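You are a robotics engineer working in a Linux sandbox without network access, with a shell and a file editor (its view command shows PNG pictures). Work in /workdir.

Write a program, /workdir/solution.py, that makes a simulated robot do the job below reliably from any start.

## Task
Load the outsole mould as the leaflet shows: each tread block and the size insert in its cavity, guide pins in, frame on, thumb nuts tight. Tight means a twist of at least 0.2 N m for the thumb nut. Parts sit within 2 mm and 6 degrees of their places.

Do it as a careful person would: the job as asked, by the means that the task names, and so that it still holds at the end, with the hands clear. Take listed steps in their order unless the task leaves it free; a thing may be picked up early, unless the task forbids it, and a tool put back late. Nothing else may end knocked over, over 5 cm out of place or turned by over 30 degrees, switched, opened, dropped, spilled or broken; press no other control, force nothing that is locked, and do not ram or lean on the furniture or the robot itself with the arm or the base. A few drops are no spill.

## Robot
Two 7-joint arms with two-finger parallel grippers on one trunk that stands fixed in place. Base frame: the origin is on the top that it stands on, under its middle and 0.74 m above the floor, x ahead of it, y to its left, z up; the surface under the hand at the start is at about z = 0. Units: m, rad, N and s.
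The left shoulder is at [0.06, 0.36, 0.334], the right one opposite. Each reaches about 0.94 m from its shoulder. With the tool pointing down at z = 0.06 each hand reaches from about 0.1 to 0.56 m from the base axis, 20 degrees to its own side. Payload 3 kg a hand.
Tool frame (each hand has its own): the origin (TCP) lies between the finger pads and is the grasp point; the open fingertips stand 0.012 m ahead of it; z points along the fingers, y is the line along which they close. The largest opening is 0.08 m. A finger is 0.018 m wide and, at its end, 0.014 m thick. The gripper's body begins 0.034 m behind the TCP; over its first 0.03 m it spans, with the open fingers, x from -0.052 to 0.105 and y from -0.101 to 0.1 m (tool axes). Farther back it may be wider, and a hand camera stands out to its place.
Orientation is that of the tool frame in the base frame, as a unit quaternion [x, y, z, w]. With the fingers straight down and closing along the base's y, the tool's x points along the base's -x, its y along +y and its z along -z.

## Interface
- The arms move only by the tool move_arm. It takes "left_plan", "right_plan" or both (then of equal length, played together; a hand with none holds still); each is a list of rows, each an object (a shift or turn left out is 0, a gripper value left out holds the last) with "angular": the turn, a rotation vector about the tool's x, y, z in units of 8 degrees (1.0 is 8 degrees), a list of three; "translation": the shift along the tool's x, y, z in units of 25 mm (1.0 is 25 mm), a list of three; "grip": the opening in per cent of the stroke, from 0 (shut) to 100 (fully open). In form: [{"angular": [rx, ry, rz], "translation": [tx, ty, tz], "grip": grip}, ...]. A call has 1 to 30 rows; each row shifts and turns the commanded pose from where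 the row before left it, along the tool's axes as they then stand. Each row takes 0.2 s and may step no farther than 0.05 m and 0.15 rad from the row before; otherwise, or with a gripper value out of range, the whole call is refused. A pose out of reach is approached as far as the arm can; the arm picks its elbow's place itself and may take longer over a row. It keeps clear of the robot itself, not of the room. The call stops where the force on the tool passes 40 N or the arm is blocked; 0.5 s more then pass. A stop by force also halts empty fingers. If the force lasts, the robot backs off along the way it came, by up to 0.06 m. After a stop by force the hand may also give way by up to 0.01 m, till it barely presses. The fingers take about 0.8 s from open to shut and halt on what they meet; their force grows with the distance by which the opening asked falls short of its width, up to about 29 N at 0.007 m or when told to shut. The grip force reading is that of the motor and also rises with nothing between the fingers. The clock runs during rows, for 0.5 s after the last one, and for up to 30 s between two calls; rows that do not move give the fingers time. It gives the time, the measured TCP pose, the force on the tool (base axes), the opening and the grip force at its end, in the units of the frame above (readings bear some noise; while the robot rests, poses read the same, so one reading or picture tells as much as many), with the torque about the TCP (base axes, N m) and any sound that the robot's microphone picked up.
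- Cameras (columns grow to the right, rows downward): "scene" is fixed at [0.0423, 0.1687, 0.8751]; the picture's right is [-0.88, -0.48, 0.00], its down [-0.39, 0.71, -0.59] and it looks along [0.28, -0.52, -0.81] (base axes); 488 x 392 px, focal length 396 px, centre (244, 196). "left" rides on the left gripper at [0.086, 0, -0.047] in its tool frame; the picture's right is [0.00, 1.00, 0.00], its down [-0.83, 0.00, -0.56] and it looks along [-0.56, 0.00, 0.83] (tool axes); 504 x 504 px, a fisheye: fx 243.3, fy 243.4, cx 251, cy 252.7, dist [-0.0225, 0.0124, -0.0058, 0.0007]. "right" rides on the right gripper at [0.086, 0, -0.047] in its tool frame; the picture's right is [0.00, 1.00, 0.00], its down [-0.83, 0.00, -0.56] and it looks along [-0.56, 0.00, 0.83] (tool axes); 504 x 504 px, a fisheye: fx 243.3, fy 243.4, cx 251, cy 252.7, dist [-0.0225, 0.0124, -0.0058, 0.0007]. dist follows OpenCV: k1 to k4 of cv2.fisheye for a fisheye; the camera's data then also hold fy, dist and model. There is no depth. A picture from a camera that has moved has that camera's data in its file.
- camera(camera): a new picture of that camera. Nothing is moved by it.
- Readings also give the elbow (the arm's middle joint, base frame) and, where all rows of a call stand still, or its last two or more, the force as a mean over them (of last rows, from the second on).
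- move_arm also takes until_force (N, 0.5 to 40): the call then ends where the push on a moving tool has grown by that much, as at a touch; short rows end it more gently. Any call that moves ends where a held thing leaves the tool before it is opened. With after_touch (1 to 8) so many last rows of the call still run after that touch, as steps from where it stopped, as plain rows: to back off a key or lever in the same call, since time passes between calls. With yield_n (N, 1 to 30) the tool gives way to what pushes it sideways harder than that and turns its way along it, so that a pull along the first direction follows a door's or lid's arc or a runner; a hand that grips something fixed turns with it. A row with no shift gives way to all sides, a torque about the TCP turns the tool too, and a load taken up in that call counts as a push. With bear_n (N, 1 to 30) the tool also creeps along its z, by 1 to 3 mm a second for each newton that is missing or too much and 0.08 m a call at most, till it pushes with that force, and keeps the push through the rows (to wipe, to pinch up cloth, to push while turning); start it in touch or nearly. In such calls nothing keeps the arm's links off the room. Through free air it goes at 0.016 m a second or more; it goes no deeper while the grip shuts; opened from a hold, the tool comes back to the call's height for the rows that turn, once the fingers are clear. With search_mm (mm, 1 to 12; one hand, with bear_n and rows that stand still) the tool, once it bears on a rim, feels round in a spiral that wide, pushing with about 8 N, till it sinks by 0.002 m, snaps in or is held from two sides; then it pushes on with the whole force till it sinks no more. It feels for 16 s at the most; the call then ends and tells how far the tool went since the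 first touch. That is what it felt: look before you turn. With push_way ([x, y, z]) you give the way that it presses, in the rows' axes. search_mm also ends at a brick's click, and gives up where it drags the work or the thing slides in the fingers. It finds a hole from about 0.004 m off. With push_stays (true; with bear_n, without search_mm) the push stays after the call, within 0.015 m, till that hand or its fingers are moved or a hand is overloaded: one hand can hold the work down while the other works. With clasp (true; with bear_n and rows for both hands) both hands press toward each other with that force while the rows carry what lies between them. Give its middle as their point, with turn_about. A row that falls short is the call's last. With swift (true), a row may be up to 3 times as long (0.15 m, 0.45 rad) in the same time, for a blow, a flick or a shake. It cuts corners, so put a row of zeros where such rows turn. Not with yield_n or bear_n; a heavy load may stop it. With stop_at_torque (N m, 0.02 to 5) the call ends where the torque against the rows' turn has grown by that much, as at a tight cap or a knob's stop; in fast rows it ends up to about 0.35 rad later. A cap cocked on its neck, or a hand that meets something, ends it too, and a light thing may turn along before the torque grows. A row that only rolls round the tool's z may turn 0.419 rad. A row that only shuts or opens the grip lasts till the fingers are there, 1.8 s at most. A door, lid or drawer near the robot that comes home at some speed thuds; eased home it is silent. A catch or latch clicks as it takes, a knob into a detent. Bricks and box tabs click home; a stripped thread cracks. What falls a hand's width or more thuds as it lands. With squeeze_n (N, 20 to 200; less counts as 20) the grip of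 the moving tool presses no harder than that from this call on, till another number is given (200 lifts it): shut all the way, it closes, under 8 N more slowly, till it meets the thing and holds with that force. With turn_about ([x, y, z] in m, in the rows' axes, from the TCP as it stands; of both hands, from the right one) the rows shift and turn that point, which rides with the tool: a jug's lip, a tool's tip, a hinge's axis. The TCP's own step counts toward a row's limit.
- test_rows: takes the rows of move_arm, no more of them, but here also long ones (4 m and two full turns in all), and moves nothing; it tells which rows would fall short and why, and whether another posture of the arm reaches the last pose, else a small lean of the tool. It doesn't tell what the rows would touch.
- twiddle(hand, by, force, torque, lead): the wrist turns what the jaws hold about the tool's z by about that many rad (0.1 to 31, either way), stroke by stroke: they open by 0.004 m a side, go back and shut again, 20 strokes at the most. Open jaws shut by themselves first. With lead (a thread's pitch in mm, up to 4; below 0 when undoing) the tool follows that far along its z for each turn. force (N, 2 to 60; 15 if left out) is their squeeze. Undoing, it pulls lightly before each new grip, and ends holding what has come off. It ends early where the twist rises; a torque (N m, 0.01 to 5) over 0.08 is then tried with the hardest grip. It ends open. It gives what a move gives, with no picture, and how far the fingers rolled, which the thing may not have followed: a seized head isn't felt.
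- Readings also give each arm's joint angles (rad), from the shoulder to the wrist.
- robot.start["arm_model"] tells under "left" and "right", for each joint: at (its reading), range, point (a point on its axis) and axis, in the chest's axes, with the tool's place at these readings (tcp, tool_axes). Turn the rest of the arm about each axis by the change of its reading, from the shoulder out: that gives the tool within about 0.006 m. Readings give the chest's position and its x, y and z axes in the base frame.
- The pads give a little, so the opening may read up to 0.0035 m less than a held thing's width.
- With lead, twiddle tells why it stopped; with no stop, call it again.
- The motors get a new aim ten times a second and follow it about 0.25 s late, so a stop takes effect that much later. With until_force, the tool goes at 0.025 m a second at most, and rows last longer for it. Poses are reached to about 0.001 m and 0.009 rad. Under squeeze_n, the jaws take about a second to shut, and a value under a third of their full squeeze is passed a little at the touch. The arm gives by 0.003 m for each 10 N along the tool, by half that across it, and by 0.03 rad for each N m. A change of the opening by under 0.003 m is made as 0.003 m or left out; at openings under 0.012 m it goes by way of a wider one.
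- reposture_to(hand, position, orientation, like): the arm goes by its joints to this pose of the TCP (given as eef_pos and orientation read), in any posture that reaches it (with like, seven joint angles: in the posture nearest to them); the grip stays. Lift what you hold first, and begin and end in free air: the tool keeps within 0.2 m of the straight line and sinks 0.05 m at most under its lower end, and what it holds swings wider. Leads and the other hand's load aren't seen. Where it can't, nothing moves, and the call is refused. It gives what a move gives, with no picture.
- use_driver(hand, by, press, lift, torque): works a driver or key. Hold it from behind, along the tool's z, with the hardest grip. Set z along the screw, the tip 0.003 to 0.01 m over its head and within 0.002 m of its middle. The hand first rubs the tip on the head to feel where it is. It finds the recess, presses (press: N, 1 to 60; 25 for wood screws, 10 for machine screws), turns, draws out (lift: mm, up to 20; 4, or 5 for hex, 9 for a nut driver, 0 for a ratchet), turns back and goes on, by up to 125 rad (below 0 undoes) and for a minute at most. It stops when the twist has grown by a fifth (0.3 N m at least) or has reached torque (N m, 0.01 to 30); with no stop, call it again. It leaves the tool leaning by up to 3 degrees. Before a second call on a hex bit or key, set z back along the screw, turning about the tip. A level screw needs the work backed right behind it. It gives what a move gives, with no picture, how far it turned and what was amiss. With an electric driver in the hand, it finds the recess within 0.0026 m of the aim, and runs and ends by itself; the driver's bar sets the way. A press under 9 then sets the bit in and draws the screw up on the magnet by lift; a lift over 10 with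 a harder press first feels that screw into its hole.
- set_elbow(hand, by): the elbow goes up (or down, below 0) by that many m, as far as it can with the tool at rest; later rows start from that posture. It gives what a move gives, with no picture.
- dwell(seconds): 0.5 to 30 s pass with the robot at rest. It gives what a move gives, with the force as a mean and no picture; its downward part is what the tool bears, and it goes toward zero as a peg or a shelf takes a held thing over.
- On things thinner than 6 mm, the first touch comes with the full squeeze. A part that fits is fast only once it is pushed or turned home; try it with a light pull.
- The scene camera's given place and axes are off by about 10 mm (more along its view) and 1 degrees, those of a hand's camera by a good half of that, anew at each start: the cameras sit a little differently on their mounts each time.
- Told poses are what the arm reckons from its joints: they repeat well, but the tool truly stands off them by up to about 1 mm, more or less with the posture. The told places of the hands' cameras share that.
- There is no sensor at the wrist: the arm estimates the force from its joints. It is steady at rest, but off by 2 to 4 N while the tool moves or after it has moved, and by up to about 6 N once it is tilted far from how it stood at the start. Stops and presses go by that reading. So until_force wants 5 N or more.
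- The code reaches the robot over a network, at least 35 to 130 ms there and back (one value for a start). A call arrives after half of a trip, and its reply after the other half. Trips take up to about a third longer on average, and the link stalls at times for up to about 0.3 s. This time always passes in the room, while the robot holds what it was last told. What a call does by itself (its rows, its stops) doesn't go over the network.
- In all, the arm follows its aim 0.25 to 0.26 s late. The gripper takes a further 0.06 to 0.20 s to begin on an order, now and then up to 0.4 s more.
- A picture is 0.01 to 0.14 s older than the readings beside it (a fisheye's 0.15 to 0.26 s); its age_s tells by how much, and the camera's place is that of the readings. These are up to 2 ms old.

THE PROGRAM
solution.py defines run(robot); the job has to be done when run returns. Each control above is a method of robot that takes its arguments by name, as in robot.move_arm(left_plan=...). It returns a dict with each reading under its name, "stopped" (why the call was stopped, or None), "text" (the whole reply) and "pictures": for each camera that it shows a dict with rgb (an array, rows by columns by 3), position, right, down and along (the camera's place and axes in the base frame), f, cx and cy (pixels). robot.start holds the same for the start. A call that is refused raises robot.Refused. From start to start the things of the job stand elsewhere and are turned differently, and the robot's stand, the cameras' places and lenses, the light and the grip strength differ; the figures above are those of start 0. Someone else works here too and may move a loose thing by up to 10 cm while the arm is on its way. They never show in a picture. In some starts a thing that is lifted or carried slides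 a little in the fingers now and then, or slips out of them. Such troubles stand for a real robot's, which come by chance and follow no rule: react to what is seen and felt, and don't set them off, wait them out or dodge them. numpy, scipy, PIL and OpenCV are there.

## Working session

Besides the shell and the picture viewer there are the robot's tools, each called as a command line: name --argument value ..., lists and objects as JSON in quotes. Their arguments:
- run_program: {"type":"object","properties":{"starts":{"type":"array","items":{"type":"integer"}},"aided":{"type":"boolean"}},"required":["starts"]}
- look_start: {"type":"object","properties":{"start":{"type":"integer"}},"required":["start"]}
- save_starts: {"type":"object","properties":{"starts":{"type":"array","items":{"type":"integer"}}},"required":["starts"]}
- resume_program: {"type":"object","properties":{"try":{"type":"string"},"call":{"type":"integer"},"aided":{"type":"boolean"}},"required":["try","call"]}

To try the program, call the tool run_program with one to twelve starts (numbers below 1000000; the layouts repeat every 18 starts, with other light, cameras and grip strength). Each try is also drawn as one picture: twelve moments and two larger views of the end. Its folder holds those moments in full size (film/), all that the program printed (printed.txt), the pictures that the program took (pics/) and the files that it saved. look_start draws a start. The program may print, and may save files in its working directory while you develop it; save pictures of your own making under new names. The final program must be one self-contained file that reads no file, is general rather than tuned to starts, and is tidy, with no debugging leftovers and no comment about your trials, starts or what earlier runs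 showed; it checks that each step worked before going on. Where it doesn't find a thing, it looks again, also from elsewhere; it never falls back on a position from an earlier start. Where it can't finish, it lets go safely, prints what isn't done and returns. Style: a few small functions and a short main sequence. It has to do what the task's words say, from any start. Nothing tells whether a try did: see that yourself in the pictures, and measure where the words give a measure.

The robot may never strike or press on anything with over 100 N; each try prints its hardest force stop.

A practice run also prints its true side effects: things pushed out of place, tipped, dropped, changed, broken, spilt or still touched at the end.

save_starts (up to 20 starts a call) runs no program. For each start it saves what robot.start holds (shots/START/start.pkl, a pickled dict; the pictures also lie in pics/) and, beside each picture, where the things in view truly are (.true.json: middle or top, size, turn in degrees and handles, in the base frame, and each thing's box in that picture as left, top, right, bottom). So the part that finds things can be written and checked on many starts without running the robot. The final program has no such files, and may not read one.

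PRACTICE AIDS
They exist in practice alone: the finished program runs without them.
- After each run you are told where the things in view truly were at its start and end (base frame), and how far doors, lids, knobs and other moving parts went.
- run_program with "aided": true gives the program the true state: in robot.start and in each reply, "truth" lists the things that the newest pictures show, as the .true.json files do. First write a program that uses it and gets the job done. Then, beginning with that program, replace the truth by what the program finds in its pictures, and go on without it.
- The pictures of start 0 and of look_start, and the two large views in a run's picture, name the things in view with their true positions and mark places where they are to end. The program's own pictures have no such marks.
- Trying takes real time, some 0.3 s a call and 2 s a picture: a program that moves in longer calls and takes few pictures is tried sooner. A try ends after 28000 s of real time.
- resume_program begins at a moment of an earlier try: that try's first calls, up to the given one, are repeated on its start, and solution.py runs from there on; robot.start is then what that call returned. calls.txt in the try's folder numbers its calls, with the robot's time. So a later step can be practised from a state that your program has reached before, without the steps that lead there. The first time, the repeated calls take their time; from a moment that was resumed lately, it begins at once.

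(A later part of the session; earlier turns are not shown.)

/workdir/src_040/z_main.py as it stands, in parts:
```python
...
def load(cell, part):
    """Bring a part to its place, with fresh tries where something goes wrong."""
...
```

```bash
cd /workdir && cat src/f_search.py; sed -n 312,320p src/d_arms.py
```

```text
# ---------------------------------------------------------------- finding the parts

def sightings(cell, views):
    """Patches that may be loose parts, each as the nearest view shows it: colour, point, view."""
    found, kept = [], []
    for view in views:
        found += [(*patch, view) for patch in patches(view, np.append(view.eye[:2], 10 * MM), 0.85 * view.eye[2])]
    fixed = LEAFLET.placed(cell.leaflet) + NEIGHBOURS.placed(cell.mould) + FITTINGS.placed(cell.mould)[2:4]
    for colour, point, view in sorted(found, key=lambda f: np.linalg.norm(f[1] - f[2].eye)):
        hiding = fixed + (MOULD.placed(cell.mould) if colour in ("grey", "black") else [])
        if (cell.in_workplace(point) and not crosses(hiding, point[None], view.eye)[0]
                and all(colour != other[0] or np.linalg.norm(point - other[1]) > 0.015 for other in kept)):
            kept.append((colour, point, view))
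    return kept


def explained(cell, colour, point, view):
    """Whether the line of sight through a point meets a known part of that colour."""
    return any(np.linalg.norm(np.cross(unit(point - view.eye), part.middle - point)) < 0.016
               for part in cell.parts if part.colour == colour and part.pose is not None)


def assign(cell, part, T):
    """Note a part's pose; what was thought to lie there is somewhere else."""
    lowest = part.solid.lowest(T)
    part.pose = shift(z=-lowest) @ T if lowest < 2.5 * MM else T
    for other in cell.kin(part.colour):
        if other is not part and other.pose is not None and np.linalg.norm(other.middle - part.middle) < 0.014:
            other.pose = None


def notice(cell, views):
    """Note the blocks that stand plainly on the table in the views; gives the other patches, likeliest first."""
    tried = []
    for colour, point, view in sightings(cell, views):
        if cell.kin(colour) and not explained(cell, colour, point, view):
            tried.append((*recognise(cell.kin(colour), point, view), (colour, point, view)))
    noted, puzzles, pieces = set(), [], cell.pieces()
    for share, T, part, sighting in best(tried, None):
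        _, point, view = sighting
        plain = share > 0.7 and upright(T) and not crosses(pieces, point[None], view.eye)[0]
        if plain and not part.round and part not in noted:
            assign(cell, part, T)
            noted.add(part)
            print(f'   noticed {part.name} {share:.2f}', (apply(inv(cell.mould), part.middle) * 1000).round(), truth_of(part, T))  #DBG
        else:
            puzzles.append(sighting)
    return puzzles


def all_round(cell, point, distance):
    """Slanting views of a point from three sides."""
    views = []
    for _ in range(3):
        view = cell.peek(point, distance, tilts=(0, 14, 28, 42, -20), aslants=(36, 52, 12), unlike=views)
        views += [view] if view else []
    return views


def bare(cell, view, earlier=None):
    """A view that shows only the edges which nothing known explains."""
    known = [(MOULD, cell.mould), (MOULD, shift(z=-6 * MM) @ cell.mould), (FITTINGS, cell.mould)]
    known += [(part.solid, part.pose) for part in cell.parts if part.pose is not None]
    known += [(FRAME, shift(z=-8 * MM) @ cell.frame.pose)] if cell.frame.pose is not None else []
    return view.without(known, earlier)


def appraise(cell, part, T, views):
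    """How well a part at a pose fits the views; less if it would float, lie in something or have the wrong colour."""
    points, middle = apply(T, part.solid.points), apply(T, part.solid.centre if part.round else part.core)
    pieces, lowest = cell.pieces(part), points[:, 2].min()
    views = [view.behind(pieces, middle, 0.04) for view in views]
    share, T, _ = settle(part, T, views, freedom(part), reaches=(1.5,))
    balls, inner = as_balls(points), middle + 0.5 * (points - middle)
    tints = np.concatenate([view.sample(view.tint, view.project(inner)[None])[0, view.shows(inner)] for view in views])
    floats = min(piece_gaps(pieces, balls).min(), lowest) > 4 * MM
    sunk = piece_gaps(pieces, balls[points[:, 2] > lowest + 7 * MM]).min() < -2 * MM or lowest < -3 * MM
    tinted = tints.sum() / max(len(tints), 1) / (0.9 if part in cell.pins else 0.55)
    return share * min(tinted, 1) ** 2 - (0.3 if part in cell.pins else 0.15) * (floats or sunk), T, part


def pin_fits(cell, pin, point, views):
    """How well the views show a pin near a point in a stand, leaning in a hole or standing free, without glints."""
    stand = cell.stand_under(pin, point, 0.045)
    fits = [] if stand is None else [(np.median([in_stand(pin, stand, view)[0] for view in views]), stand, pin)]
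    shiny, dull = ([bare(cell, view).tinted(colour) for view in views] for colour in ("steel", "grey"))
    for mouth in cell.mould @ PIN_MOUTHS:
        if np.linalg.norm(mouth[:3, 3] - point) < 0.05:
            fits += [appraise(cell, pin, T, shiny) for _, T, _ in leaning(pin, mouth, shiny)]
    for _, T, _ in trace(pin, [shift(*point[:2], z) for z in (0, PLATE_TOP)], dull, lattice(1, 30, 30, 0) * MM, 2):
        share, T, _ = appraise(cell, pin, T, dull)
        fits.append((share - 0.1, T, pin))
    return fits


def identify(cell, parts, point, views):
    """Note which of the parts, all of one colour, the views show near a point."""
    fits = pin_fits(cell, parts[0], point, views) if parts[0] in cell.pins else []
    views = [bare(cell, view).tinted(parts[0].colour) for view in views]
    fits += [appraise(cell, part, T, views) for part in parts for _, T, _ in puzzle_out(part, point, views)]
    share, T, part = best(fits, 1)[0]
    print(f'   examined {part.name} {share:.2f} slant {slant(T):.0f}', (apply(inv(cell.mould) @ T, part.solid.centre) * 1000).round(1), len(views), truth_of(part, T), 'call', REC.n)  #DBG
    if share > (0.37 if part in cell.pins else 0.48):
        assign(cell, part, T)


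def examine(cell, parts, point):
    """Look closely from several sides for one of the parts near a point."""
    point = np.append(point[:2], PLATE_TOP)
    views = all_round(cell, point, 0.16)
    if views[1:]:
        identify(cell, parts, point, views)


def on_top(cell, point, view):
    """A point near the table, or where the line of sight to it meets what lies on the mould or frame."""
    hidden = crosses(cell.pieces(), point[None], view.eye)[0]
    return point + hidden * (view.eye - point) * 0.014 / (view.eye[2] - point[2])


def clear_up(cell, puzzles, wanted):
    """Examine the patches that may be one of the wanted parts."""
    for colour, point, view in puzzles:
        lost = [part for part in cell.kin(colour) if part.pose is None]
        if set(lost) & set(wanted) and not explained(cell, colour, point, view):
            examine(cell, lost, on_top(cell, point, view))


def glance(cell, part, point):
    """Look for a part round a point."""
    if part is cell.frame:
        views = all_round(cell, point * [1, 1, 0], 0.22)
        fits = [spot_frame(views[i:] + views[:i]) for i in range(len(views))]
        part.pose = max(fits + [(part.pose, 0.5)], key=lambda f: f[1])[0]
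        print('   frame', [round(f[1], 2) for f in fits], part.pose is not None and (fmt(inv(cell.mould) @ part.pose), truth_of(part, part.pose)))  #DBG
    elif part in cell.pins:
        examine(cell, [part], point)
    else:
        clear_up(cell, notice(cell, filter(None, [cell.peek(point * [1, 1, 0], 0.25)])), [part])


def odd_spots(cell, part, pairs, compare):
    """Where views show edges of a part's colour that nothing known explains, nor their earlier views if compared."""
    spots, points = [], []
    for view, earlier in pairs:
        view = bare(cell, view, earlier if compare else None).tinted(part.colour)
        view.screens = view.screens + LEAFLET.placed(cell.leaflet) + NEIGHBOURS.placed(cell.mould)
        spots += [(plainness, on_top(cell, point, view)) for plainness, point in oddities(view, 0.8 * view.eye[2])]
    for _, point in best(spots, None):
        if cell.in_workplace(point) and all(np.linalg.norm(point - other) > 0.03 for other in points):
            points.append(point)
    print('   spots', [(apply(inv(cell.mould), p)[:2] * 1000).round().astype(int).tolist() for p in points[:6]], 'call', REC.n)  #DBG
    return points


def hunt(cell, part):
    """Look over the whole table again: first at what is new since the survey, then at all that is unexplained."""
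    pairs = []
    for earlier in cell.overview:
        with contextlib.suppress(Trouble):
            pairs.append((earlier.again(), earlier))
    puzzles = notice(cell, [view for view, _ in pairs])
    for compare in (True, False):
        for point in odd_spots(cell, part, pairs, compare)[:4] if part.pose is None else ():
            if part.pose is None:
                examine(cell, [part], point)
        clear_up(cell, puzzles * compare, [part])


def find(cell, part):
    """Make sure of where a part is: look round where it was last, then all over the table, then from elsewhere."""
    if part.pose is None and part.last is not None:
        if cell.frame.pose is not None and not cell.frame.done and np.linalg.norm(part.last - cell.frame.middle) < 0.18:
            glance(cell, cell.frame, cell.frame.middle)
        glance(cell, part, part.last)
    if part.pose is None and part is not cell.frame:
        hunt(cell, part)
    for point in apply(cell.mould, LOOKOUTS):
        if part.pose is None:
            glance(cell, part, point)
    if part.pose is None:
        part.stuck, part.last = part.last is None, None
        raise Trouble("it is not to be seen")


def closest(views, point):
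    return min(views, key=lambda view: np.linalg.norm(view.eye - point))


def survey(cell):
    """Find everything on the table."""
    cell.overview = views = list(filter(None, (cell.peek(point, 0.28) for point in apply(cell.mould, LOOKOUTS))))
    cell.leaflet = max((fit(LEAFLET, cell.mould @ shift(u, 0.352), views, (8, 8, 0, 0, 0, 2), (6, 4, 2.5, 1.5))
                        for u in np.arange(-0.1, 0.101, 0.01)), key=lambda f: f[1])[0]
    T, share = spot_frame([closest(views, apply(cell.mould, 0.16 * Y))])
    print('frame', round(share, 2), as_six(inv(cell.mould) @ T) * 1000, 'leaflet', as_six(inv(cell.mould) @ cell.leaflet) * 1000)  #DBG
    cell.frame.pose = T if share > 0.5 else None
    for pin, stand in zip(cell.pins, cell.mould @ PIN_STANDS):
        if in_stand(pin, stand, closest(views, stand[:3, 3]))[0] > 0.37:
            pin.pose = stand
        else:
            pin.lose(stand[:3, 3])
    clear_up(cell, notice(cell, views), cell.fillings + cell.nuts)
    for part in cell.parts:
        with contextlib.suppress(Trouble):
            find(cell, part)
        part.stuck = False
        widening = np.minimum(gaps[0] + run * share, gaps[-1] + run * (1 - share)) - 0.003
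        return bool((gaps >= np.minimum(widening, [0.0, 0.025, 0.012])).all())

    def waypoints(self, start, goal, boxes, attempt):
        """Free postures above and round the way between two postures; later attempts stray farther."""
        rng, nodes = self.cell.rng, [self.rest]
        for share, rise, out in itertools.product((0, 0.3, 0.5, 0.7, 1), (0.07, 0.14, 0.24), (0, 0.1)):
            between = start + share * (goal - start)
            T = self.chain.forward(between)[0]
```

```bash
cd /workdir && cat src/h_moves.py src/b_parts.py
```

```text
# ---------------------------------------------------------------- picking up and setting down

PITCH, THREAD, TIGHT, GIVE = 1.3 * MM, 8 * MM, 0.45, 0.05 * MM


def confirm(cell, part, at, view):
    """The exact pose of a part that a close view should show at a pose; notes it if it lies otherwise."""
    middle = apply(at, part.solid.centre)
    view = view.behind(cell.pieces(part), middle, 0.04)
    stand = cell.stand_under(part, middle, 0.01)
    if stand is not None:
        share, T, seen = in_stand(part, stand, view)
        T = pose(at[:3, :3], T[:3, 3])
    else:
        _, T, _ = trace(part, [at], [view], lattice(1, 5, 5, 0) * MM, 1)[0]
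        share, T, seen = settle(part, T, [view], (3, 3, 0.5, 0.5, 0.5, 0 if part.round and upright(at) else 3))
    flat = slant(at) < 3 and not part.round
    if flat:
        rival = recognise(cell.kin(part.colour), middle + (10 * MM - part.solid.centre[2]) * Z, view)
        share, T, seen = rival if rival[0] > max(share + 0.08, 0.6) else (share, T, seen)
    print(f'   confirm {seen.name} {share:.2f}', fmt(inv(at) @ T), truth_of(part, T))  #DBG
    part.lose()
    there = seen is part and share > 0.35 and np.all(np.less(apart(at, T), (0.0045 + 0.003 * (stand is not None), 6)))
    if there or flat and upright(T) and share > 0.7:
        assign(cell, seen, T)
    if not there:
        raise Trouble("it is not where it was seen")
    return T


def grasp(part, arm, hold, at):
    """Lower the open fingers round a part at a pose and shut them on it."""
    T, final = at @ hold.tool, hold.outcome or hold
    part.lose()
    arm.move(shift(z=LIFT) @ T, rest=2, gap=hold.width + SPREAD)
    width = arm.grip(0) if arm.feel(T, step=0.004) < 2.5 * MM else 0
    print(f'   grip {width * 1000:.1f} of {final.width * 1000:.1f}', fmt(inv(T) @ arm.tool))  #DBG
    if not max(0.5 * final.width, 4 * MM) < width < final.width + 4 * MM:
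        arm.grip(hold.width + SPREAD)
        arm.shun(T)
        raise Trouble("it is not between the fingers")
    held = inv(arm.tool) @ T @ inv(final.tool)
    held[1, 3] = inv(final.tool)[1, 3]
    arm.load = Load(part, final, held)


def take(cell, part, arm, hold, begin):
    """Go to a part, look at it once more and grip it."""
    cell.use(arm)
    arm.approach(begin.posture)
    if arm.gap < hold.width + SPREAD - 2 * MM:
        arm.grip(hold.width + SPREAD)
    elusive = part in cell.pins and not upright(begin.at)  # one view of it says less than those that found it
    at = begin.at if elusive else confirm(cell, part, begin.at, arm.look())
    if cell.clearance(at @ hold.tool, hold.width + SPREAD, part) < -0.5 * MM:
        raise Trouble("the fingers have no room there")
    grasp(part, arm, hold, at)


def set_aside(arm, end):
    """Set the held part down on the table."""
    part, hold, held = arm.load
    arm.approach(end.posture)
    T = end.at @ inv(held)
    arm.move(shift(z=LIFT) @ T)
    if arm.feel(T, beyond=1 * MM, step=0.003) > 8 * MM:
        arm.shun(T)
        raise Trouble("something lies where it is to be set down")
    arm.grip(hold.width + SPREAD)
    part.pose = level(end.at)
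    if slant(end.at) > TOPPLE:
        part.lose(apply(end.at, part.solid.centre))


def line_up(cell, arm, end):
    """Bring the hand above a place; gives that place as the arm reckons it, by a look at the mould or frame."""
    arm.approach(end.posture)
    view = arm.look()
    solid, T = (FRAME, cell.frame.pose) if cell.frame.done else (MOULD, cell.mould)
    things = [(part.solid, part.pose) for part in cell.fillings + cell.pins + cell.nuts if part.done or part.turned]
    things += [(arm.load.part.solid, view.tool @ arm.load.pose)] if arm.load else []
    view.screens += [piece for other, at in things for piece in other.placed(at)]
    fits = [fit(solid, shift(*by) @ T, [view], (1.5, 1.5, 1, 0.2, 0.2, 0.5), (3, 2, 1.5))
            for by in lattice(3, 3, 3, 0) * MM]
    seen, share = max(fits, key=lambda f: f[1] - 60 * apart(f[0], T)[0])
    print(f'   mould {share:.2f}', fmt(inv(T) @ seen))  #DBG
    return seen @ inv(T) @ end.at if share > 0.4 else end.at


def probes(arm, goal):
    """The tool's poses that put its load at a goal: as it was gripped, then as if it sat a little off in the pads."""
    T = goal @ inv(arm.load.pose)
    offsets = MM * np.array([(0, 0), (2.5, 0), (-2.5, 0), (0, 1.5), (0, -1.5), (5, 0), (-5, 0)])
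    return [shift(*slide * np.cross(T[:3, 1], Z) + across * T[:3, 1]) @ T for slide, across in offsets]


def height_over(arm, T, point):
    """Press the shut fingertips, turned as at T, on a point; gives how far above it they meet something."""
    T = touching(T, point)
    above = max(arm.aim[2, 3] - T[2, 3], 0.009)
    arm.move(shift(z=T[2, 3] + above - arm.aim[2, 3]) @ arm.aim, shift(z=above) @ T, step=0.02, rest=1)
    arm.grip(0)
    return arm.feel(T, beyond=3 * MM, step=0.0015)


def seated(part, arm, goal, tool):
    """Feel whether the top of a part stands as high as it does in its place."""
    height = height_over(arm, tool, apply(goal, part.top * Z))
    print(f'   height {height * 1000:.1f} tilt {slant(tool @ DOWN):.0f}', arm.reading('force'), truth_of(part, goal))  #DBG
    return abs(height) < 2 * MM


def fell_home(cell, part):
    """Feel whether a part that was lost above its place has dropped into it."""
    goal = cell.mould @ part.place
    if part.pose is None and part.last is not None and np.linalg.norm((part.last - goal[:3, 3])[:2]) < 0.03:
        for _, arm, hold, end in finishes(cell, part)[:1]:
            cell.use(arm)
            arm.approach(end.posture)
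            if seated(part, arm, end.at, end.at @ hold.tool):
                part.pose, part.done = end.at, True


def insert(cell, arm, end):
    """Set the held part into its place in the mould; takes it up again if it does not sit."""
    part, hold, _ = arm.load
    goal, depth = line_up(cell, arm, end), PLATE_TOP - part.place[2, 3]
    tries, rims = probes(arm, goal), [depth]
    arm.move(shift(z=LIFT) @ tries[0])
    for T in tries + tries[:1]:
        arm.move(shift(z=max(rims) + 7 * MM) @ T, step=0.02)
        height = arm.feel(T, beyond=2 * MM)
        print(f'   down {height * 1000:.1f}', fmt(inv(goal) @ arm.tool @ arm.load.pose), arm.reading('force'), truth_of(part, goal))  #DBG
        if height < max(np.median(rims), depth) - 0.6 * depth:
            break
        rims.append(height)
        arm.move(shift(z=max(rims) + 7 * MM) @ T)
    else:
        raise Trouble("it does not go in")
    arm.grip(hold.width + SPREAD)
    part.lose(apply(goal, part.solid.centre))
    if not seated(part, arm, goal, T):
        arm.move(shift(z=0.01) @ arm.aim)
        grasp(part, arm, hold, shift(z=max(height, 0)) @ T @ inv(hold.tool))
        raise Trouble("it does not sit in its place")
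    part.pose, part.done = end.at, True


def stroke(arm, goal, tool, start, stop, height, by=15, **options):
    """Turn the tool round a stud from one angle to another (degrees, clockwise)."""
    angles = np.linspace(start, stop, int(np.ceil(abs(stop - start) / by)) + 1)
    return arm.move(*(shift(z=height) @ goal @ turn(Z, -angle) @ tool for angle in angles[1:]), **options)


def start_thread(cell, arm, end):
    """Set the held nut on its stud and turn it till it resists a light pull."""
    nut, hold, _ = arm.load
    goal = line_up(cell, arm, end)
    tries = probes(arm, goal)
    arm.move(shift(z=LIFT) @ tries[0])
    for T in tries:
        arm.move(shift(z=THREAD + 6 * MM) @ T, step=0.02)
        arm.feel(shift(z=THREAD) @ T, beyond=1.5 * MM)
        print('   down', fmt(inv(goal) @ arm.tool @ arm.load.pose), arm.reading('force'), truth_of(arm.load.part, goal))  #DBG
        stroke(arm, goal, inv(goal) @ T, 0, end.sweep, THREAD - 1.5 * MM)
        low = arm.tool[2, 3]
        arm.move(shift(z=5.5 * MM) @ arm.aim, step=0.002)
        print('   pull', round((arm.tool[2, 3] - low) * 1000, 1), arm.reading('force'), truth_of(arm.load.part, goal))  #DBG
        if arm.tool[2, 3] - low < 2.5 * MM:
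            nut.pose, nut.turned = end.at, end.sweep
            arm.move(shift(z=-4.5 * MM) @ arm.aim)
            arm.grip(hold.width + SPREAD)
            stroke(arm, goal, hold.tool, end.sweep, 0, LIFT)
            return
        stroke(arm, goal, inv(goal) @ T, end.sweep, 0, THREAD + 6 * MM)
    raise Trouble("it does not take the thread")


def creep(arm, goal, tool, sweep):
    """Turn a nut bit by bit till the wrist meets the torque or the fingers ride over its knurls: angle, whether so."""
    gaps = [arm.gap]
    for angle in range(15, sweep + 1, 15):
        stopped = stroke(arm, goal, tool, angle - 15, angle, 0, by=5, stop_at_torque=TIGHT)
        gaps.append(arm.gap)
        print('   creep', angle, stopped, round((arm.gap - gaps[0]) * 1000, 1), fmt(inv(goal @ turn(Z, -angle) @ tool) @ arm.tool), arm.reading('force'), arm.reading('ft_torque')[2])  #DBG
        if stopped or arm.gap - min(gaps) > 0.7 * MM:
            break
    return angle, stopped or np.ptp(gaps) > 0.7 * MM


def run_down(nut, arm, goal, hold, sweep):
    """Turn a nut stroke by stroke till it holds firm in three grips running; gives the last angle."""
    firm = 0
    while firm < 3:
        height = max(THREAD - 1.5 * MM - PITCH * nut.turned / 360, 0)
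        arm.grip(0)
        if height > 0:
            angle = sweep
            stroke(arm, goal, hold.tool, 0, sweep, height)
            print('   stroke', round(arm.gap * 1000, 1), fmt(inv(shift(z=height) @ goal @ turn(Z, -angle) @ hold.tool) @ arm.tool), arm.reading('force'), arm.reading('ft_torque')[2])  #DBG
            goal = shift(*GIVE * arm.reading("force").clip(-12, 12) * (X + Y)) @ goal
        else:
            angle, holds_firm = creep(arm, goal, hold.tool, sweep)
            firm = (firm + 1) * holds_firm
        nut.turned += angle
        arm.grip(hold.width + SPREAD)
        if nut.turned > 12 * 360:
            nut.stuck = True
            raise Trouble("it does not come tight")
        if firm < 3:
            stroke(arm, goal, hold.tool, angle, 0, max(height - PITCH * sweep / 360, 0), rest=2)
    print('   tight after', nut.turned)  #DBG
    return angle


def tighten(cell, nut):
    """Turn a nut that is on its stud tight, and feel that it has come down on the frame."""
    for _, arm, hold, end in finishes(cell, nut)[:1]:
        cell.use(arm)
        goal = line_up(cell, arm, end)
        arm.move(shift(z=LIFT) @ goal @ hold.tool, rest=2, gap=hold.width + SPREAD)
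        arm.feel(shift(z=max(THREAD - 1.5 * MM - PITCH * nut.turned / 360, 0)) @ goal @ hold.tool, step=0.004)
        angle = run_down(nut, arm, goal, hold, end.sweep)
        nut.done = seated(nut, arm, goal, goal @ turn(Z, -angle) @ hold.tool)
    if not nut.done:
        raise Trouble("it is not down on the frame")


# ---------------------------------------------------------------- the parts and the workplace
# The mould's frame lies on the table under its middle: x runs from heel to toe, y away from the robot.

CAVITIES = {  # in the leaflet's order: step, colour, outline (mm)
    "size insert": (2, "brass", [(-41.4, -20.4), (-18.6, -20.4), (-18.7, 8.2), (-24.9, 14.3), (-41.4, 14.4)]),
    "far heel block": (2, "orange", [(-93.3, -2.4), (-87.8, 33.3), (-107.5, 31.5), (-122.7, 19.1), (-128.0, 1.3)]),
    "far breast block": (2, "black", [(-90.2, -2.1), (-55.2, 4.3), (-48.0, 28.7), (-84.8, 33.3)]),
    "near heel block": (2, "black", [(-122.7, -20.1), (-107.5, -32.5), (-86.0, -34.3), (-93.3, -5.4), (-128.0, -1.7)]),
    "near breast block": (2, "grey", [(-82.8, -34.5), (-49.8, -33.5), (-55.3, 1.2), (-90.2, -5.2)]),
    "far waist block": (3, "orange", [(-4.8, -3.1), (32.2, 7.0), (24.9, 40.0), (-10.3, 28.9)]),
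    "far ball block": (3, "black", [(35.3, 7.1), (61.8, -2.0), (70.2, 46.5), (45.3, 46.5), (27.7, 40.9)]),
    "near waist block": (3, "black", [(-12.1, -37.8), (25.7, -45.2), (32.2, 3.9), (-4.7, -6.2)]),
    "near ball block": (3, "grey", [(28.7, -45.7), (45.0, -47.5), (67.4, -42.8), (61.7, -5.1), (35.3, 4.0)]),
    "far front block": (4, "grey", [(64.9, -2.1), (99.6, 4.2), (96.6, 39.8), (73.2, 46.1)]),
    "near front block": (4, "black", [(70.3, -41.9), (102.4, -30.0), (99.8, 1.2), (64.7, -5.3)]),
    "toe block": (4, "orange", [(105.3, -28.1), (120.8, -16.0), (128.4, 4.2), (122.7, 23.0), (99.8, 38.0)]),
}
PLATE_TOP = 20 * MM
PIN_HOLES, STUDS = [(-130, 51), (135, -50)], [(-5, 56), (-45, -56)]
PLATE = oblong(310, 140, bevel=4)
OPENING = np.array([
    (-131, 0.1), (-124.8, -21.5), (-108.2, -35), (-85.2, -36.4), (-47.5, -35.9), (-13.3, -40.1), (46.1, -49.7),
    (68.8, -45.1), (104.3, -32), (122.8, -17.7), (130.9, 4.5), (124.8, 24.7), (98.8, 41.7), (72.3, 48.9), (45.2, 49.1),
    (-12, 31), (-46.4, 31), (-86.2, 36), (-108.5, 33.9), (-124.8, 20.7)])
MOULD = Solid([layers(PLATE, 0, 20)], [(np.array(c[2]), 20, 1) for c in CAVITIES.values()]
              + [(circle(5.4, hole, 16), 20, 1) for hole in PIN_HOLES], spacing=3)
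FRAME = Solid([layers(oblong(310, 140, bevel=6), 0, 8)],
              [(OPENING, 8, 1)] + [(circle(5.65, hole, 16), 8, 1) for hole in PIN_HOLES]
              + [(circle(5.05, hole, 16), 8, 1) for hole in STUDS], spacing=3)
FRAME_BULK = Solid([layers(np.array([b, a, (a[0], side), (b[0], side)]), 0, 8)
                    for a, b in zip(OPENING, np.roll(OPENING, -1, 0)) for side in [70 * np.sign(a[0] - b[0])]]
                   + [layers(oblong(25, 140, (x, 0)), 0, 8) for x in (-142.5, 142.5)], spacing=1000)
PIN_STANDS = [shift(-0.292, 0.2232, 0.004) @ turn(Z, 180), shift(0.292, 0.2232, 0.004)]
PIN_MOUTHS = [T @ shift(z=14 * MM) for T in PIN_STANDS] + [shift(x * MM, y * MM, PLATE_TOP) for x, y in PIN_HOLES]
STAND = Solid([layers(oblong(110, 36, (-32, 0)), -4, 14)], spacing=3)
FITTINGS = Solid([layers(circle(4.5, stud, 8), 20, 37) for stud in STUDS]
                 + [layers(oblong(110, 36, (x, 223.2)), 0, 18) for x in (-260, 260)]
                 + [layers(oblong(13, 140, (x, 166)), 0, 12) for x in (-90, 90)],
                 [(circle(5.5, stand[:2, 3] / MM, 12), 18, 1) for stand in PIN_STANDS], spacing=3)
LEAFLET = Solid([np.array([raised(oblong(420, 193), 0), raised(oblong(420, 4, (0, 50)), 265)])], spacing=5)
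NEIGHBOURS = Solid([layers(np.array([(b, c), (b, d), (a, d), (a, c)]), -100, height) for a, b, c, d, height in (
    (408, 460, -12, 102, 163), (418, 450, -23, 113, 163), (398, 462, -182, -84, 26), (408, 452, -166, -103, 78),
    (470, 800, -150, 250, 140), (560, 1100, 240, 470, 270), (-440, -390, -72, 100, 42), (-434, -396, 60, 100, 74),
    (-470, -378, 135, 220, 50), (-800, -460, -100, 250, 110), (-1100, -520, 240, 470, 270),
    (-2000, 2000, 455, 1000, 2000))], spacing=1000)
LOOKOUTS = np.array([(-0.3, 0.26, 0), (-0.26, -0.06, 0), (0, -0.12, 0), (0, 0.13, 0), (0.25, -0.06, 0), (0.3, 0.26, 0)])

DOWN = turn(Y, 180)
MAST = [(turn(Z, yaw), (0.047, 0.0195, 0.08)) for yaw in (0, 45, 90, 135)] + [
    (shift(-0.04, 0, 0.09), (0.105, 0.026, 0.012)),
    (shift(-0.008, 0, 0.1) @ turn(Y, -13) @ shift(z=0.45), (0.024, 0.02, 0.45))]
TABLE, CLUTTER = (shift(z=-0.5), (2, 2, 0.5)), (shift(z=-0.45), (2, 2, 0.5))
STROKE, SPREAD, LIFT, TOUCH = 0.08, 0.01, 0.025, 11
BODY_MARGIN, FINGER_MARGIN, MAST_MARGIN = 0.036, 0.008, 0.006
FINGERTIPS = raised(oblong(0.018, 0.028), 0.012)


class Part:
    """A loose thing: its shape, its place in the mould and where it was last seen.

    To be put in its place it is gripped with the fingertips above the height `floor` (in mm, like the place)."""

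    def __init__(self, name, colour, solid, place, floor, bulk=None, round=False):
        self.name, self.colour, self.solid, self.bulk, self.round = name, colour, solid, bulk or solid, round
        self.place, self.floor = shift(*np.multiply(place, MM)), floor * MM
        self.core = max(solid.boxes, key=lambda box: box[1].prod())[0][:3, 3]
        self.top = solid.corners[:, 2].max()
        self.turnovers, self.sides = [np.eye(4)], [np.eye(4)]
        self.pose, self.last, self.turned, self.done, self.stuck = None, None, 0, False, False

    @property
    def middle(self):
        return self.last if self.pose is None else apply(self.pose, self.solid.centre)

    def yaws(self, step):
        """The turns about its own axis that make a difference, in steps of degrees."""
        return range(0, 360, 360 if self.round else step)

    def lose(self, near=None):
        """Forget the part's pose but for a hint of where to look."""
        self.last = self.middle if near is None else near
        self.pose, self.done = None, False


def cavity_part(name, colour, outline):
    middle = np.mean(outline, 0)
    body, lug = inset(outline - middle, 0.4), oblong(16, 10, bevel=2)
    if colour == "brass":
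        insert = Part(name, colour, Solid([layers(body, 0, 16, (1, 2))]), (*middle, 14), 8)
        insert.sides.append(shift(z=insert.top) @ DOWN)
        return insert
    return Part(name, colour, Solid([layers(body, 0, 10, (2, 3.6)), layers(lug, 10, 20)]), (*middle, 14), 11.5)


def guide_pin(name, hole):
    solid = Solid([layers(circle(5, corners=16), 0, 45, (1.5, 3.5), (1.5, 3.5))])
    pin = Part(name, "steel", solid, (*hole, 3.5), 24, round=True)
    pin.core = 35 * MM * Z
    pin.turnovers.append(shift(z=pin.top) @ DOWN)
    return pin


def thumb_nut(name, stud):
    bore = circle(4.3, corners=12)
    solid = Solid([layers(circle(8), 0, 7), layers(circle(13.1), 7, 18)], [(bore, 18, 1), (bore, 0, -1)])
    return Part(name, "brass", solid, (*stud, 28), 7, round=True)
```

```bash
cd /workdir && cat dev/pic.py dev/calls.py dev/at.py; cat dev/harness.py | head -80; cat build.sh; sed -n 300,340p runs/040_start159/calls.txt | cut -c1-200 | tr '\n' ';'; ls runs/040_start159/pics | tail -20 | tr '\n' ' '
```

```text
import sys; sys.path.insert(0,'/workdir/dev')
import harness,numpy as np,cv2,os
from cam import *
d=sys.argv[1]; st,calls=harness.load('/workdir/runs/'+d); ims=[]
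for a in sys.argv[2:]:
    a=a.split(':'); im=list(calls[int(a[0])-1][2]['pictures'].values())[0]['rgb']
    if len(a)>1:
        x,y,s=map(int,a[1].split(',')); im=cv2.resize(im[max(y-s//2,0):y+s//2,max(x-s//2,0):x+s//2],(504,504),interpolation=cv2.INTER_CUBIC)
    ims.append((255*(im/255.)**0.8).astype(np.uint8))
if os.path.exists('/workdir/v/a.png'): os.remove('/workdir/v/a.png')
save('a',tile([ims[i:i+3] for i in range(0,len(ims),3)]))
import sys; sys.path.insert(0,'/workdir/dev')
import harness,numpy as np
np.set_printoptions(precision=1,suppress=True,linewidth=200)
d=sys.argv[1]; a,b=int(sys.argv[2]),int(sys.argv[3]); st,calls=harness.load('/workdir/runs/'+d)
for i,(n,k,o) in enumerate(calls,1):
    if a<=i<=b:
        if isinstance(o,str): print(i,n,'REFUSED',o[:150]); continue
        if n=='camera': print(i,'camera',k['camera']); continue
        h=k.get('hand') or ('left' if 'left_plan' in k else 'right')
        extra=[l for l in o['text'].splitlines() if not l.startswith(('left_','right_','clock','chest','truth'))]
        print(i,n[:6],h[0],{a:b for a,b in k.items() if a not in('left_plan','right_plan','hand','camera','position','orientation','like')} or '','t%.1f'%o['clock'],np.array(o[h+'_eef_pos'])*1000,'gap %.1f'%(o[h+'_finger_gap']*1000),'F',np.array(o[h+'_force']),'T',np.round(o[h+'_ft_torque'],2).tolist(),' '.join(extra)[:int(sys.argv[4]) if len(sys.argv)>4 else 120])
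from sv import *
import harness,pickle,time
from t22 import desc
def cell_at(run,n,upto=None):
    """the cell as it stood at checkpoint n of a run (readings up to call `upto`)"""
    d='/workdir/runs/'+run; r=harness.Replay(d); states=pickle.load(open(d+'/states.pkl','rb'))
    cell=Cell(r); harness.restore(cell,states[n])
    for c in r.calls[:upto or n]:
        if c[0]!='camera' and isinstance(c[2],dict): cell.readings.update(c[2])
    if upto:
        for a in cell.arms: a.aim=a.tool
    cell.P={p.name:p for p in cell.parts}
    return cell
import pickle,time,shutil,traceback,sys
import numpy as np
class Rec:
    def __init__(s,robot):
        s._r=robot; s.start=robot.start; s.Refused=robot.Refused; s._f=open('calls.pkl','wb'); pickle.dump(robot.start,s._f); s.n=0; s.real=0; s.states={}; s.dir='.'; s.truth=robot.start.get('truth'); s.clock=0
    def __getattr__(s,name):
        def f(**kw):
            t=time.time(); s.n+=1
            try: o=getattr(s._r,name)(**kw)
            except s.Refused as e:
                pickle.dump((name,kw,str(e)),s._f); print('   REFUSED',s.n,name,e); raise
            finally: s.real+=time.time()-t
            pickle.dump((name,kw,dict(o)),s._f); s._f.flush()
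            if 'truth' in o: s.truth=o['truth']
            s.clock=o.get('clock',s.clock)
            return o
        return f
def state_of(cell):
    return dict(overview=[(v.again.func.__self__.name,v.again.args[0],v.n) for v in cell.overview],mould=cell.mould,leaflet=cell.leaflet,active=cell.active.name,parts={p.name:{k:v for k,v in vars(p).items() if k in('pose','done','last','turned')} for p in cell.parts},
                arms={a.name:dict(mount=a.mount,aim=a.aim) for a in cell.arms})
def restore(cell,s):
    cell.mould,cell.leaflet=s['mould'],s['leaflet']
    for p in cell.parts: vars(p).update(s['parts'][p.name])
    for a in cell.arms:
        vars(a).update(s['arms'][a.name])
        if a.name==s['active']: cell.active=a
def restore_overview(cell,s,calls,main):
    import functools
    for name,q,n in s.get('overview',[]):
        arm=cell.arms[name=='right']; v=main.View(calls[n-1][2]['pictures'][name],arm.mount); v.n=n; v.again=functools.partial(arm.look_from,q); cell.overview.append(v)
def checkpoint(rec,cell):
    rec.states[rec.n]=state_of(cell); pickle.dump(rec.states,open(rec.dir+'/states.pkl','wb'))
def resumed(robot,r,main):
    d,n=open('/workdir/dev/resume.txt').read().split()[:2]; n=int(n); d='/workdir/runs/'+d
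    st,calls=load(d); now=dict(robot.start); r.start=st; r._f.seek(0); r._f.truncate(); pickle.dump(st,r._f)
    for c in calls[:n]: pickle.dump(c,r._f)
    r.n=n; cell=main.Cell(r)
    for c in calls[:n]:
        if c[0]!='camera' and isinstance(c[2],dict): cell.readings.update(c[2])
    cell.readings.update(now); old=pickle.load(open(d+'/states.pkl','rb')); r.states={k:v for k,v in old.items() if k<=n}; restore(cell,old[n]); restore_overview(cell,old[n],calls,main); main.carry_on(cell)
def run(robot):
    shutil.copy('/workdir/dev/main.py','main_used.py')
    import main
    np.set_printoptions(precision=2,suppress=True,linewidth=200)
    r=Rec(robot); t=time.time(); main.REC=r
    out=sys.stdout; sys.stdout=open('log.txt','w',buffering=1)
    try: main.run(r) if robot.start.get('clock',1)==0 else resumed(robot,r,main)
    except Exception: traceback.print_exc(file=sys.stdout)
    finally:
        sys.stdout.close(); sys.stdout=out
        print(''.join(open('log.txt').readlines()[-2:])[-300:],'real %.0f s, in calls %.0f s'%(time.time()-t,r.real))
class Refused(Exception): pass
class Done(BaseException): pass
def load(d):
    f=open(d+'/calls.pkl','rb'); start=pickle.load(f); calls=[]
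    while True:
        try: calls.append(pickle.load(f))
        except Exception: return start,calls
class Replay:
    Refused=Refused
    def __init__(s,d,upto=10**9): s.start,s.calls=load(d); s.n=0; s.states={}; s.dir=d; s.upto=upto; s.truth=s.start.get('truth'); s.clock=0
    def __getattr__(s,name):
        def f(**kw):
            if s.n>=min(len(s.calls),s.upto): raise Done()
            nm,k,o=s.calls[s.n]; s.n+=1
            if nm!=name: print('replay diverged at',s.n,nm,name); raise Done()
            if isinstance(o,str): raise Refused(o)
            s.truth=o.get('truth',s.truth); s.clock=o.get('clock',s.clock); return o
        return f
#!/bin/bash
# build.sh [main-file]: dev build (src + recording harness);  build.sh final: the self-contained file
cd /workdir
if [ "$1" = final ]; then cat src/[a-y]_*.py src/z_main.py | grep -v '#DBG' > solution.py; exit; fi
cat src/[a-y]_*.py ${1:-src/z_main.py} > dev/main.py
cat > solution.py <<'S'
import sys
sys.path.insert(0,'/workdir/dev')
from harness import run
S
300 524.5 s move_arm;301 527.6 s reposture_to;302 530.6 s reposture_to;303 530.6 s camera;304 532.0 s move_arm;305 532.7 s move_arm;306 535.1 s move_arm;307 536.1 s move_arm;308 537.2 s move_arm;309 538.2 s move_arm;310 540.6 s move_arm;311 562.9 s move_arm;312 568.3 s reposture_to;313 570.0 s reposture_to;314 571.2 s move_arm;315 571.2 s camera;316 572.8 s move_arm;317 574.7 s move_arm;318 575.9 s move_arm;319 577.0 s move_arm;320 580.5 s reposture_to;321 583.2 s reposture_to;322 584.2 s move_arm;323 586.9 s move_arm;324 587.8 s move_arm;325 589.3 s move_arm;326 592.7 s reposture_to;327 595.4 s reposture_to;328 597.9 s reposture_to;329 601.3 s reposture_to;330 602.4 s move_arm;331 602.5 s camera;332 604.1 s move_arm;333 606.0 s move_arm;334 607.0 s move_arm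;335 608.3 s move_arm;336 610.5 s reposture_to;337 613.0 s reposture_to;338 613.0 s camera;339 614.3 s move_arm;340 615.2 s move_arm;306_left.json 306_left.png 312_left.json 312_left.png 331_right.json 331_right.png 334_right.json 334_right.png 336_right.json 336_right.png 343_right.json 343_right.png 356_right.json 356_right.png 373_left.json 373_left.png 380_left.json 380_left.png 396_right.json 396_right.png 
```

```bash
cd /workdir && cat > dev/fp.py <<'E'
import sys,glob,json,cv2,numpy as np
d='/workdir/runs/'+sys.argv[1]; fs=sorted(glob.glob(d+'/pics/*.png'))
a,b=int(sys.argv[2]),int(sys.argv[3]); fs=[f for f in fs if a<=int(f.split('/')[-1].split('_')[0])<=b]
ims=[]
for f in fs:
    j=json.load(open(f[:-4]+'.json')); im=cv2.imread(f)
    print(f.split('/')[-1],np.round(j['position'],3),np.round(j['along'],2))
    im=cv2.resize(im,(504,504)); cv2.putText(im,f.split('/')[-1],(5,18),0,0.55,(0,255,255),1); ims.append(im)
n=int(sys.argv[4]) if len(sys.argv)>4 else 3
while len(ims)%n: ims.append(np.zeros_like(ims[0]))
out=np.vstack([np.hstack(ims[i:i+n]) for i in range(0,len(ims),n)])
if n>3: out=cv2.resize(out,None,fx=3.2/n,fy=3.2/n,interpolation=cv2.INTER_AREA)
cv2.imwrite('/workdir/v/a.png',out)
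E
python3 dev/fp.py 040_start159 340 400; tail -62 runs/040_start159/calls.txt | head -3; cat runs/040_start159/pics/396_right.json | head -c 900
```

```text
343_right.png [ 0.216 -0.228  0.193] [ 0.   -0.24 -0.97]
356_right.png [ 0.163 -0.476  0.176] [-0.32  0.16 -0.93]
373_left.png [ 0.304 -0.468  0.167] [-0.    0.33 -0.94]
380_left.png [ 0.266 -0.34   0.181] [-0.    0.33 -0.94]
396_right.png [ 0.141 -0.491  0.166] [ 0.05 -0.17 -0.98]
299 523.3 s move_arm
300 524.5 s move_arm
301 527.6 s reposture_to
{"position": [0.1409, -0.4913, 0.1655], "right": [0.9651, 0.2617, 0.0022], "down": [0.2573, -0.9502, 0.1758], "along": [0.0481, -0.1692, -0.9844], "f": 243.3, "cx": 251.0, "cy": 252.7, "fy": 243.4, "dist": [-0.0225, 0.0124, -0.0058, 0.0007], "model": "fisheye", "age_s": 0.239}
```

View /workdir/v/a.png

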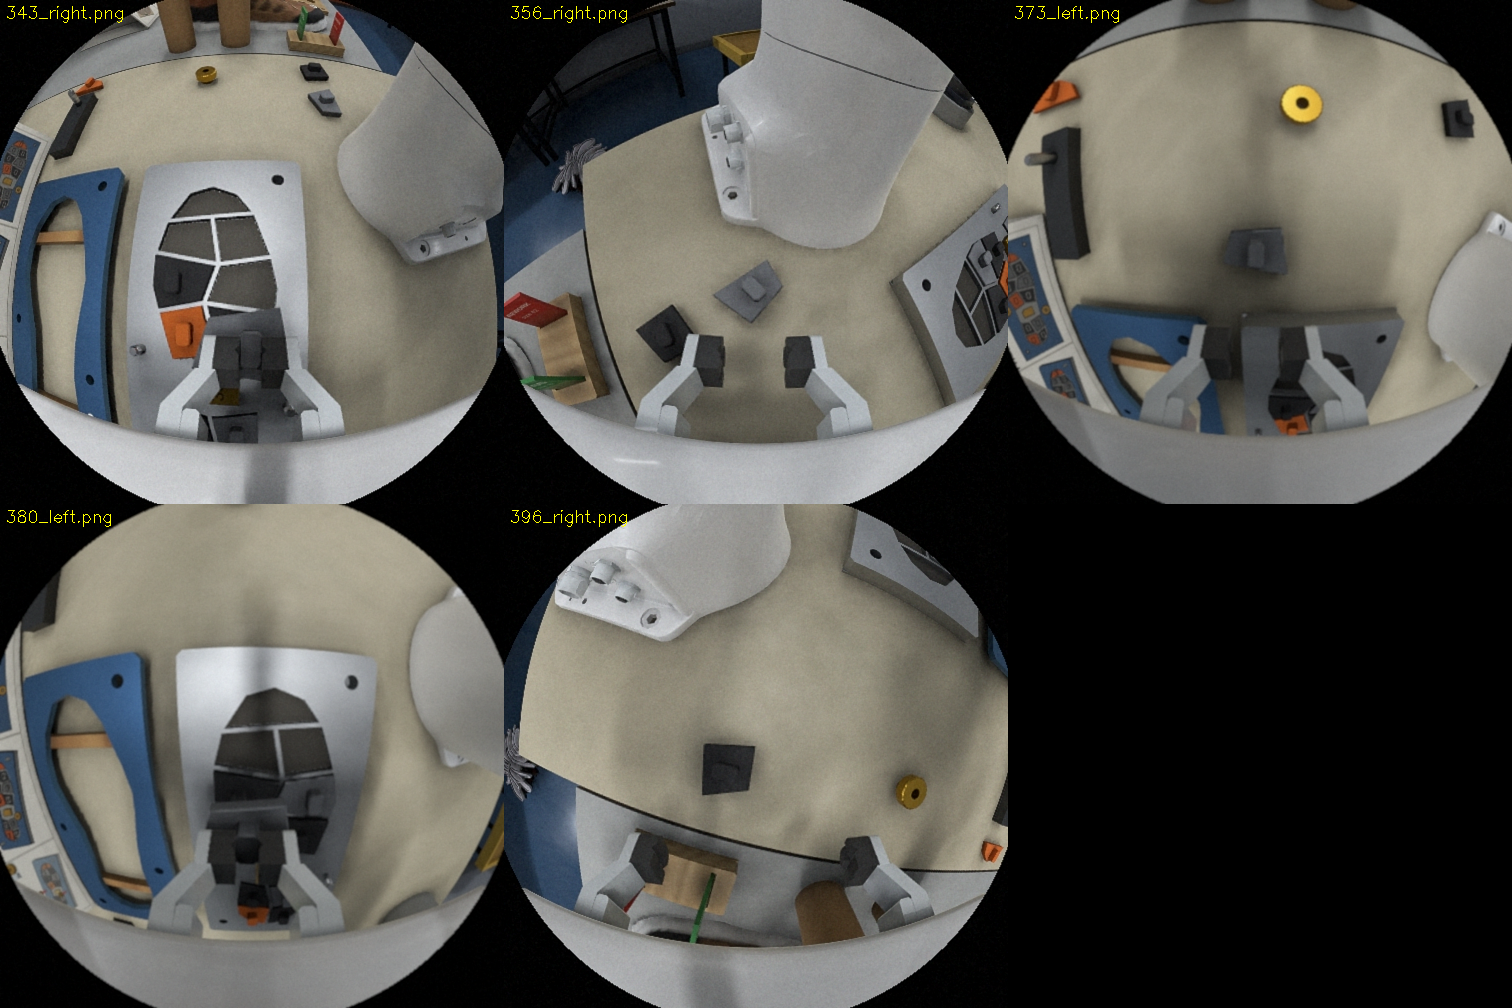

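```bash
cd /workdir && tail -150 runs/040_start151/calls.txt | tr '\n' ';' | sed 's/move_arm/m/g; s/reposture_to/R/g; s/ s / /g'; ls runs/040_start151/pics/*.png | tail -62 | xargs -n1 basename | tr '\n' ' '
```

```text
553 1007.6 R;554 1007.7 camera;555 1011.1 R;556 1011.1 camera;557 1019.9 R;558 1019.9 camera;559 1023.6 R;560 1024.8 R;561 1024.9 camera;562 1028.6 R;563 1031.7 R;564 1031.7 camera;565 1038.2 R;566 1038.3 camera;567 1043.7 R;568 1043.7 camera;569 1049.0 R;570 1049.1 camera;571 1054.4 R;572 1054.4 camera;573 1061.4 R;574 1061.5 camera;575 1065.3 R;576 1066.6 R;577 1066.6 camera;578 1072.8 R;579 1072.8 camera;580 1076.8 R;581 1076.9 camera;582 1084.0 R;583 1084.0 camera;584 1089.8 R;585 1089.8 camera;586 1096.0 R;587 1096.0 camera;588 1099.8 R;589 1099.9 camera;590 1109.2 R;591 1109.2 camera;592 1113.5 R;593 1115.5 R;594 1115.5 camera;595 1119.0 R;596 1120.5 R;597 1120.6 camera;598 1127.1 R;599 1127.1 camera;600 1132.8 R;601 1132.8 camera;602 1135.2 R;603 1137.4 R;604 1137.5 camera;605 1142.3 R;606 1142.4 camera;607 1145.6 R;608 1145.6 camera;609 1148.0 R;610 1148.0 camera;611 1152.0 R;612 1152.1 camera;613 1156.6 R;614 1156.7 camera;615 1160.5 R;616 1160.6 camera;617 1165.4 R;618 1165.5 camera;619 1171.8 R;620 1171.9 camera;621 1178.1 R;622 1178.2 camera;623 1181.0 R;624 1181.1 camera;625 1183.3 R;626 1183.4 camera;627 1185.5 R;628 1185.6 camera;629 1187.4 R;630 1187.5 camera;631 1189.0 R;632 1189.0 camera;633 1194.6 R;634 1194.6 camera;635 1202.8 R;636 1202.9 camera;637 1210.0 R;638 1210.0 camera;639 1214.5 R;640 1214.6 camera;641 1222.1 R;642 1222.1 camera;643 1228.3 R;644 1228.4 camera;645 1232.0 R;646 1233.2 R;647 1233.2 camera;648 1239.6 R;649 1239.7 camera;650 1244.6 R;651 1244.7 camera;652 1252.1 R;653 1252.1 camera;654 1258.8 R;655 1258.8 camera;656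 1264.8 R;657 1264.9 camera;658 1268.0 R;659 1269.4 R;660 1269.5 camera;661 1276.8 R;662 1276.8 camera;663 1283.9 R;664 1283.9 camera;665 1287.9 R;666 1287.9 camera;667 1295.4 R;668 1295.5 camera;669 1301.4 R;670 1301.5 camera;671 1305.0 R;672 1306.6 R;673 1306.7 camera;674 1312.5 R;675 1312.5 camera;676 1318.0 R;677 1318.1 camera;678 1325.4 R;679 1325.5 camera;680 1329.6 R;681 1329.6 camera;682 1333.0 R;683 1333.1 camera;684 1335.2 R;685 1335.2 camera;686 1338.0 R;687 1338.0 camera;688 1343.5 R;689 1343.6 camera;690 1346.6 R;691 1348.3 R;692 1348.4 camera;693 1355.0 R;694 1355.0 camera;695 1358.9 R;696 1358.9 camera;697 1364.9 R;698 1365.0 camera;699 1368.0 R;700 1371.0 R;701 1372.4 m;702 1373.8 m;618_left.png 620_left.png 622_left.png 624_left.png 628_left.png 630_left.png 632_left.png 634_left.png 636_left.png 638_left.png 640_left.png 642_left.png 645_left.png 648_left.png 651_left.png 653_left.png 656_left.png 658_left.png 660_left.png 662_left.png 664_left.png 666_left.png 668_left.png 670_left.png 672_left.png 674_left.png 676_left.png 678_left.png 680_left.png 683_left.png 685_left.png 687_left.png 689_left.png 691_left.png 693_left.png 695_left.png 697_left.png 700_left.png 702_left.png 704_left.png 707_left.png 709_left.png 711_left.png 714_left.png 716_left.png 718_left.png 720_left.png 722_left.png 724_left.png 727_left.png 729_left.png 732_left.png 734_left.png 736_left.png 738_left.png 740_left.png 742_left.png 744_left.png 747_left.png 749_left.png 751_left.png 753_left.png 
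```

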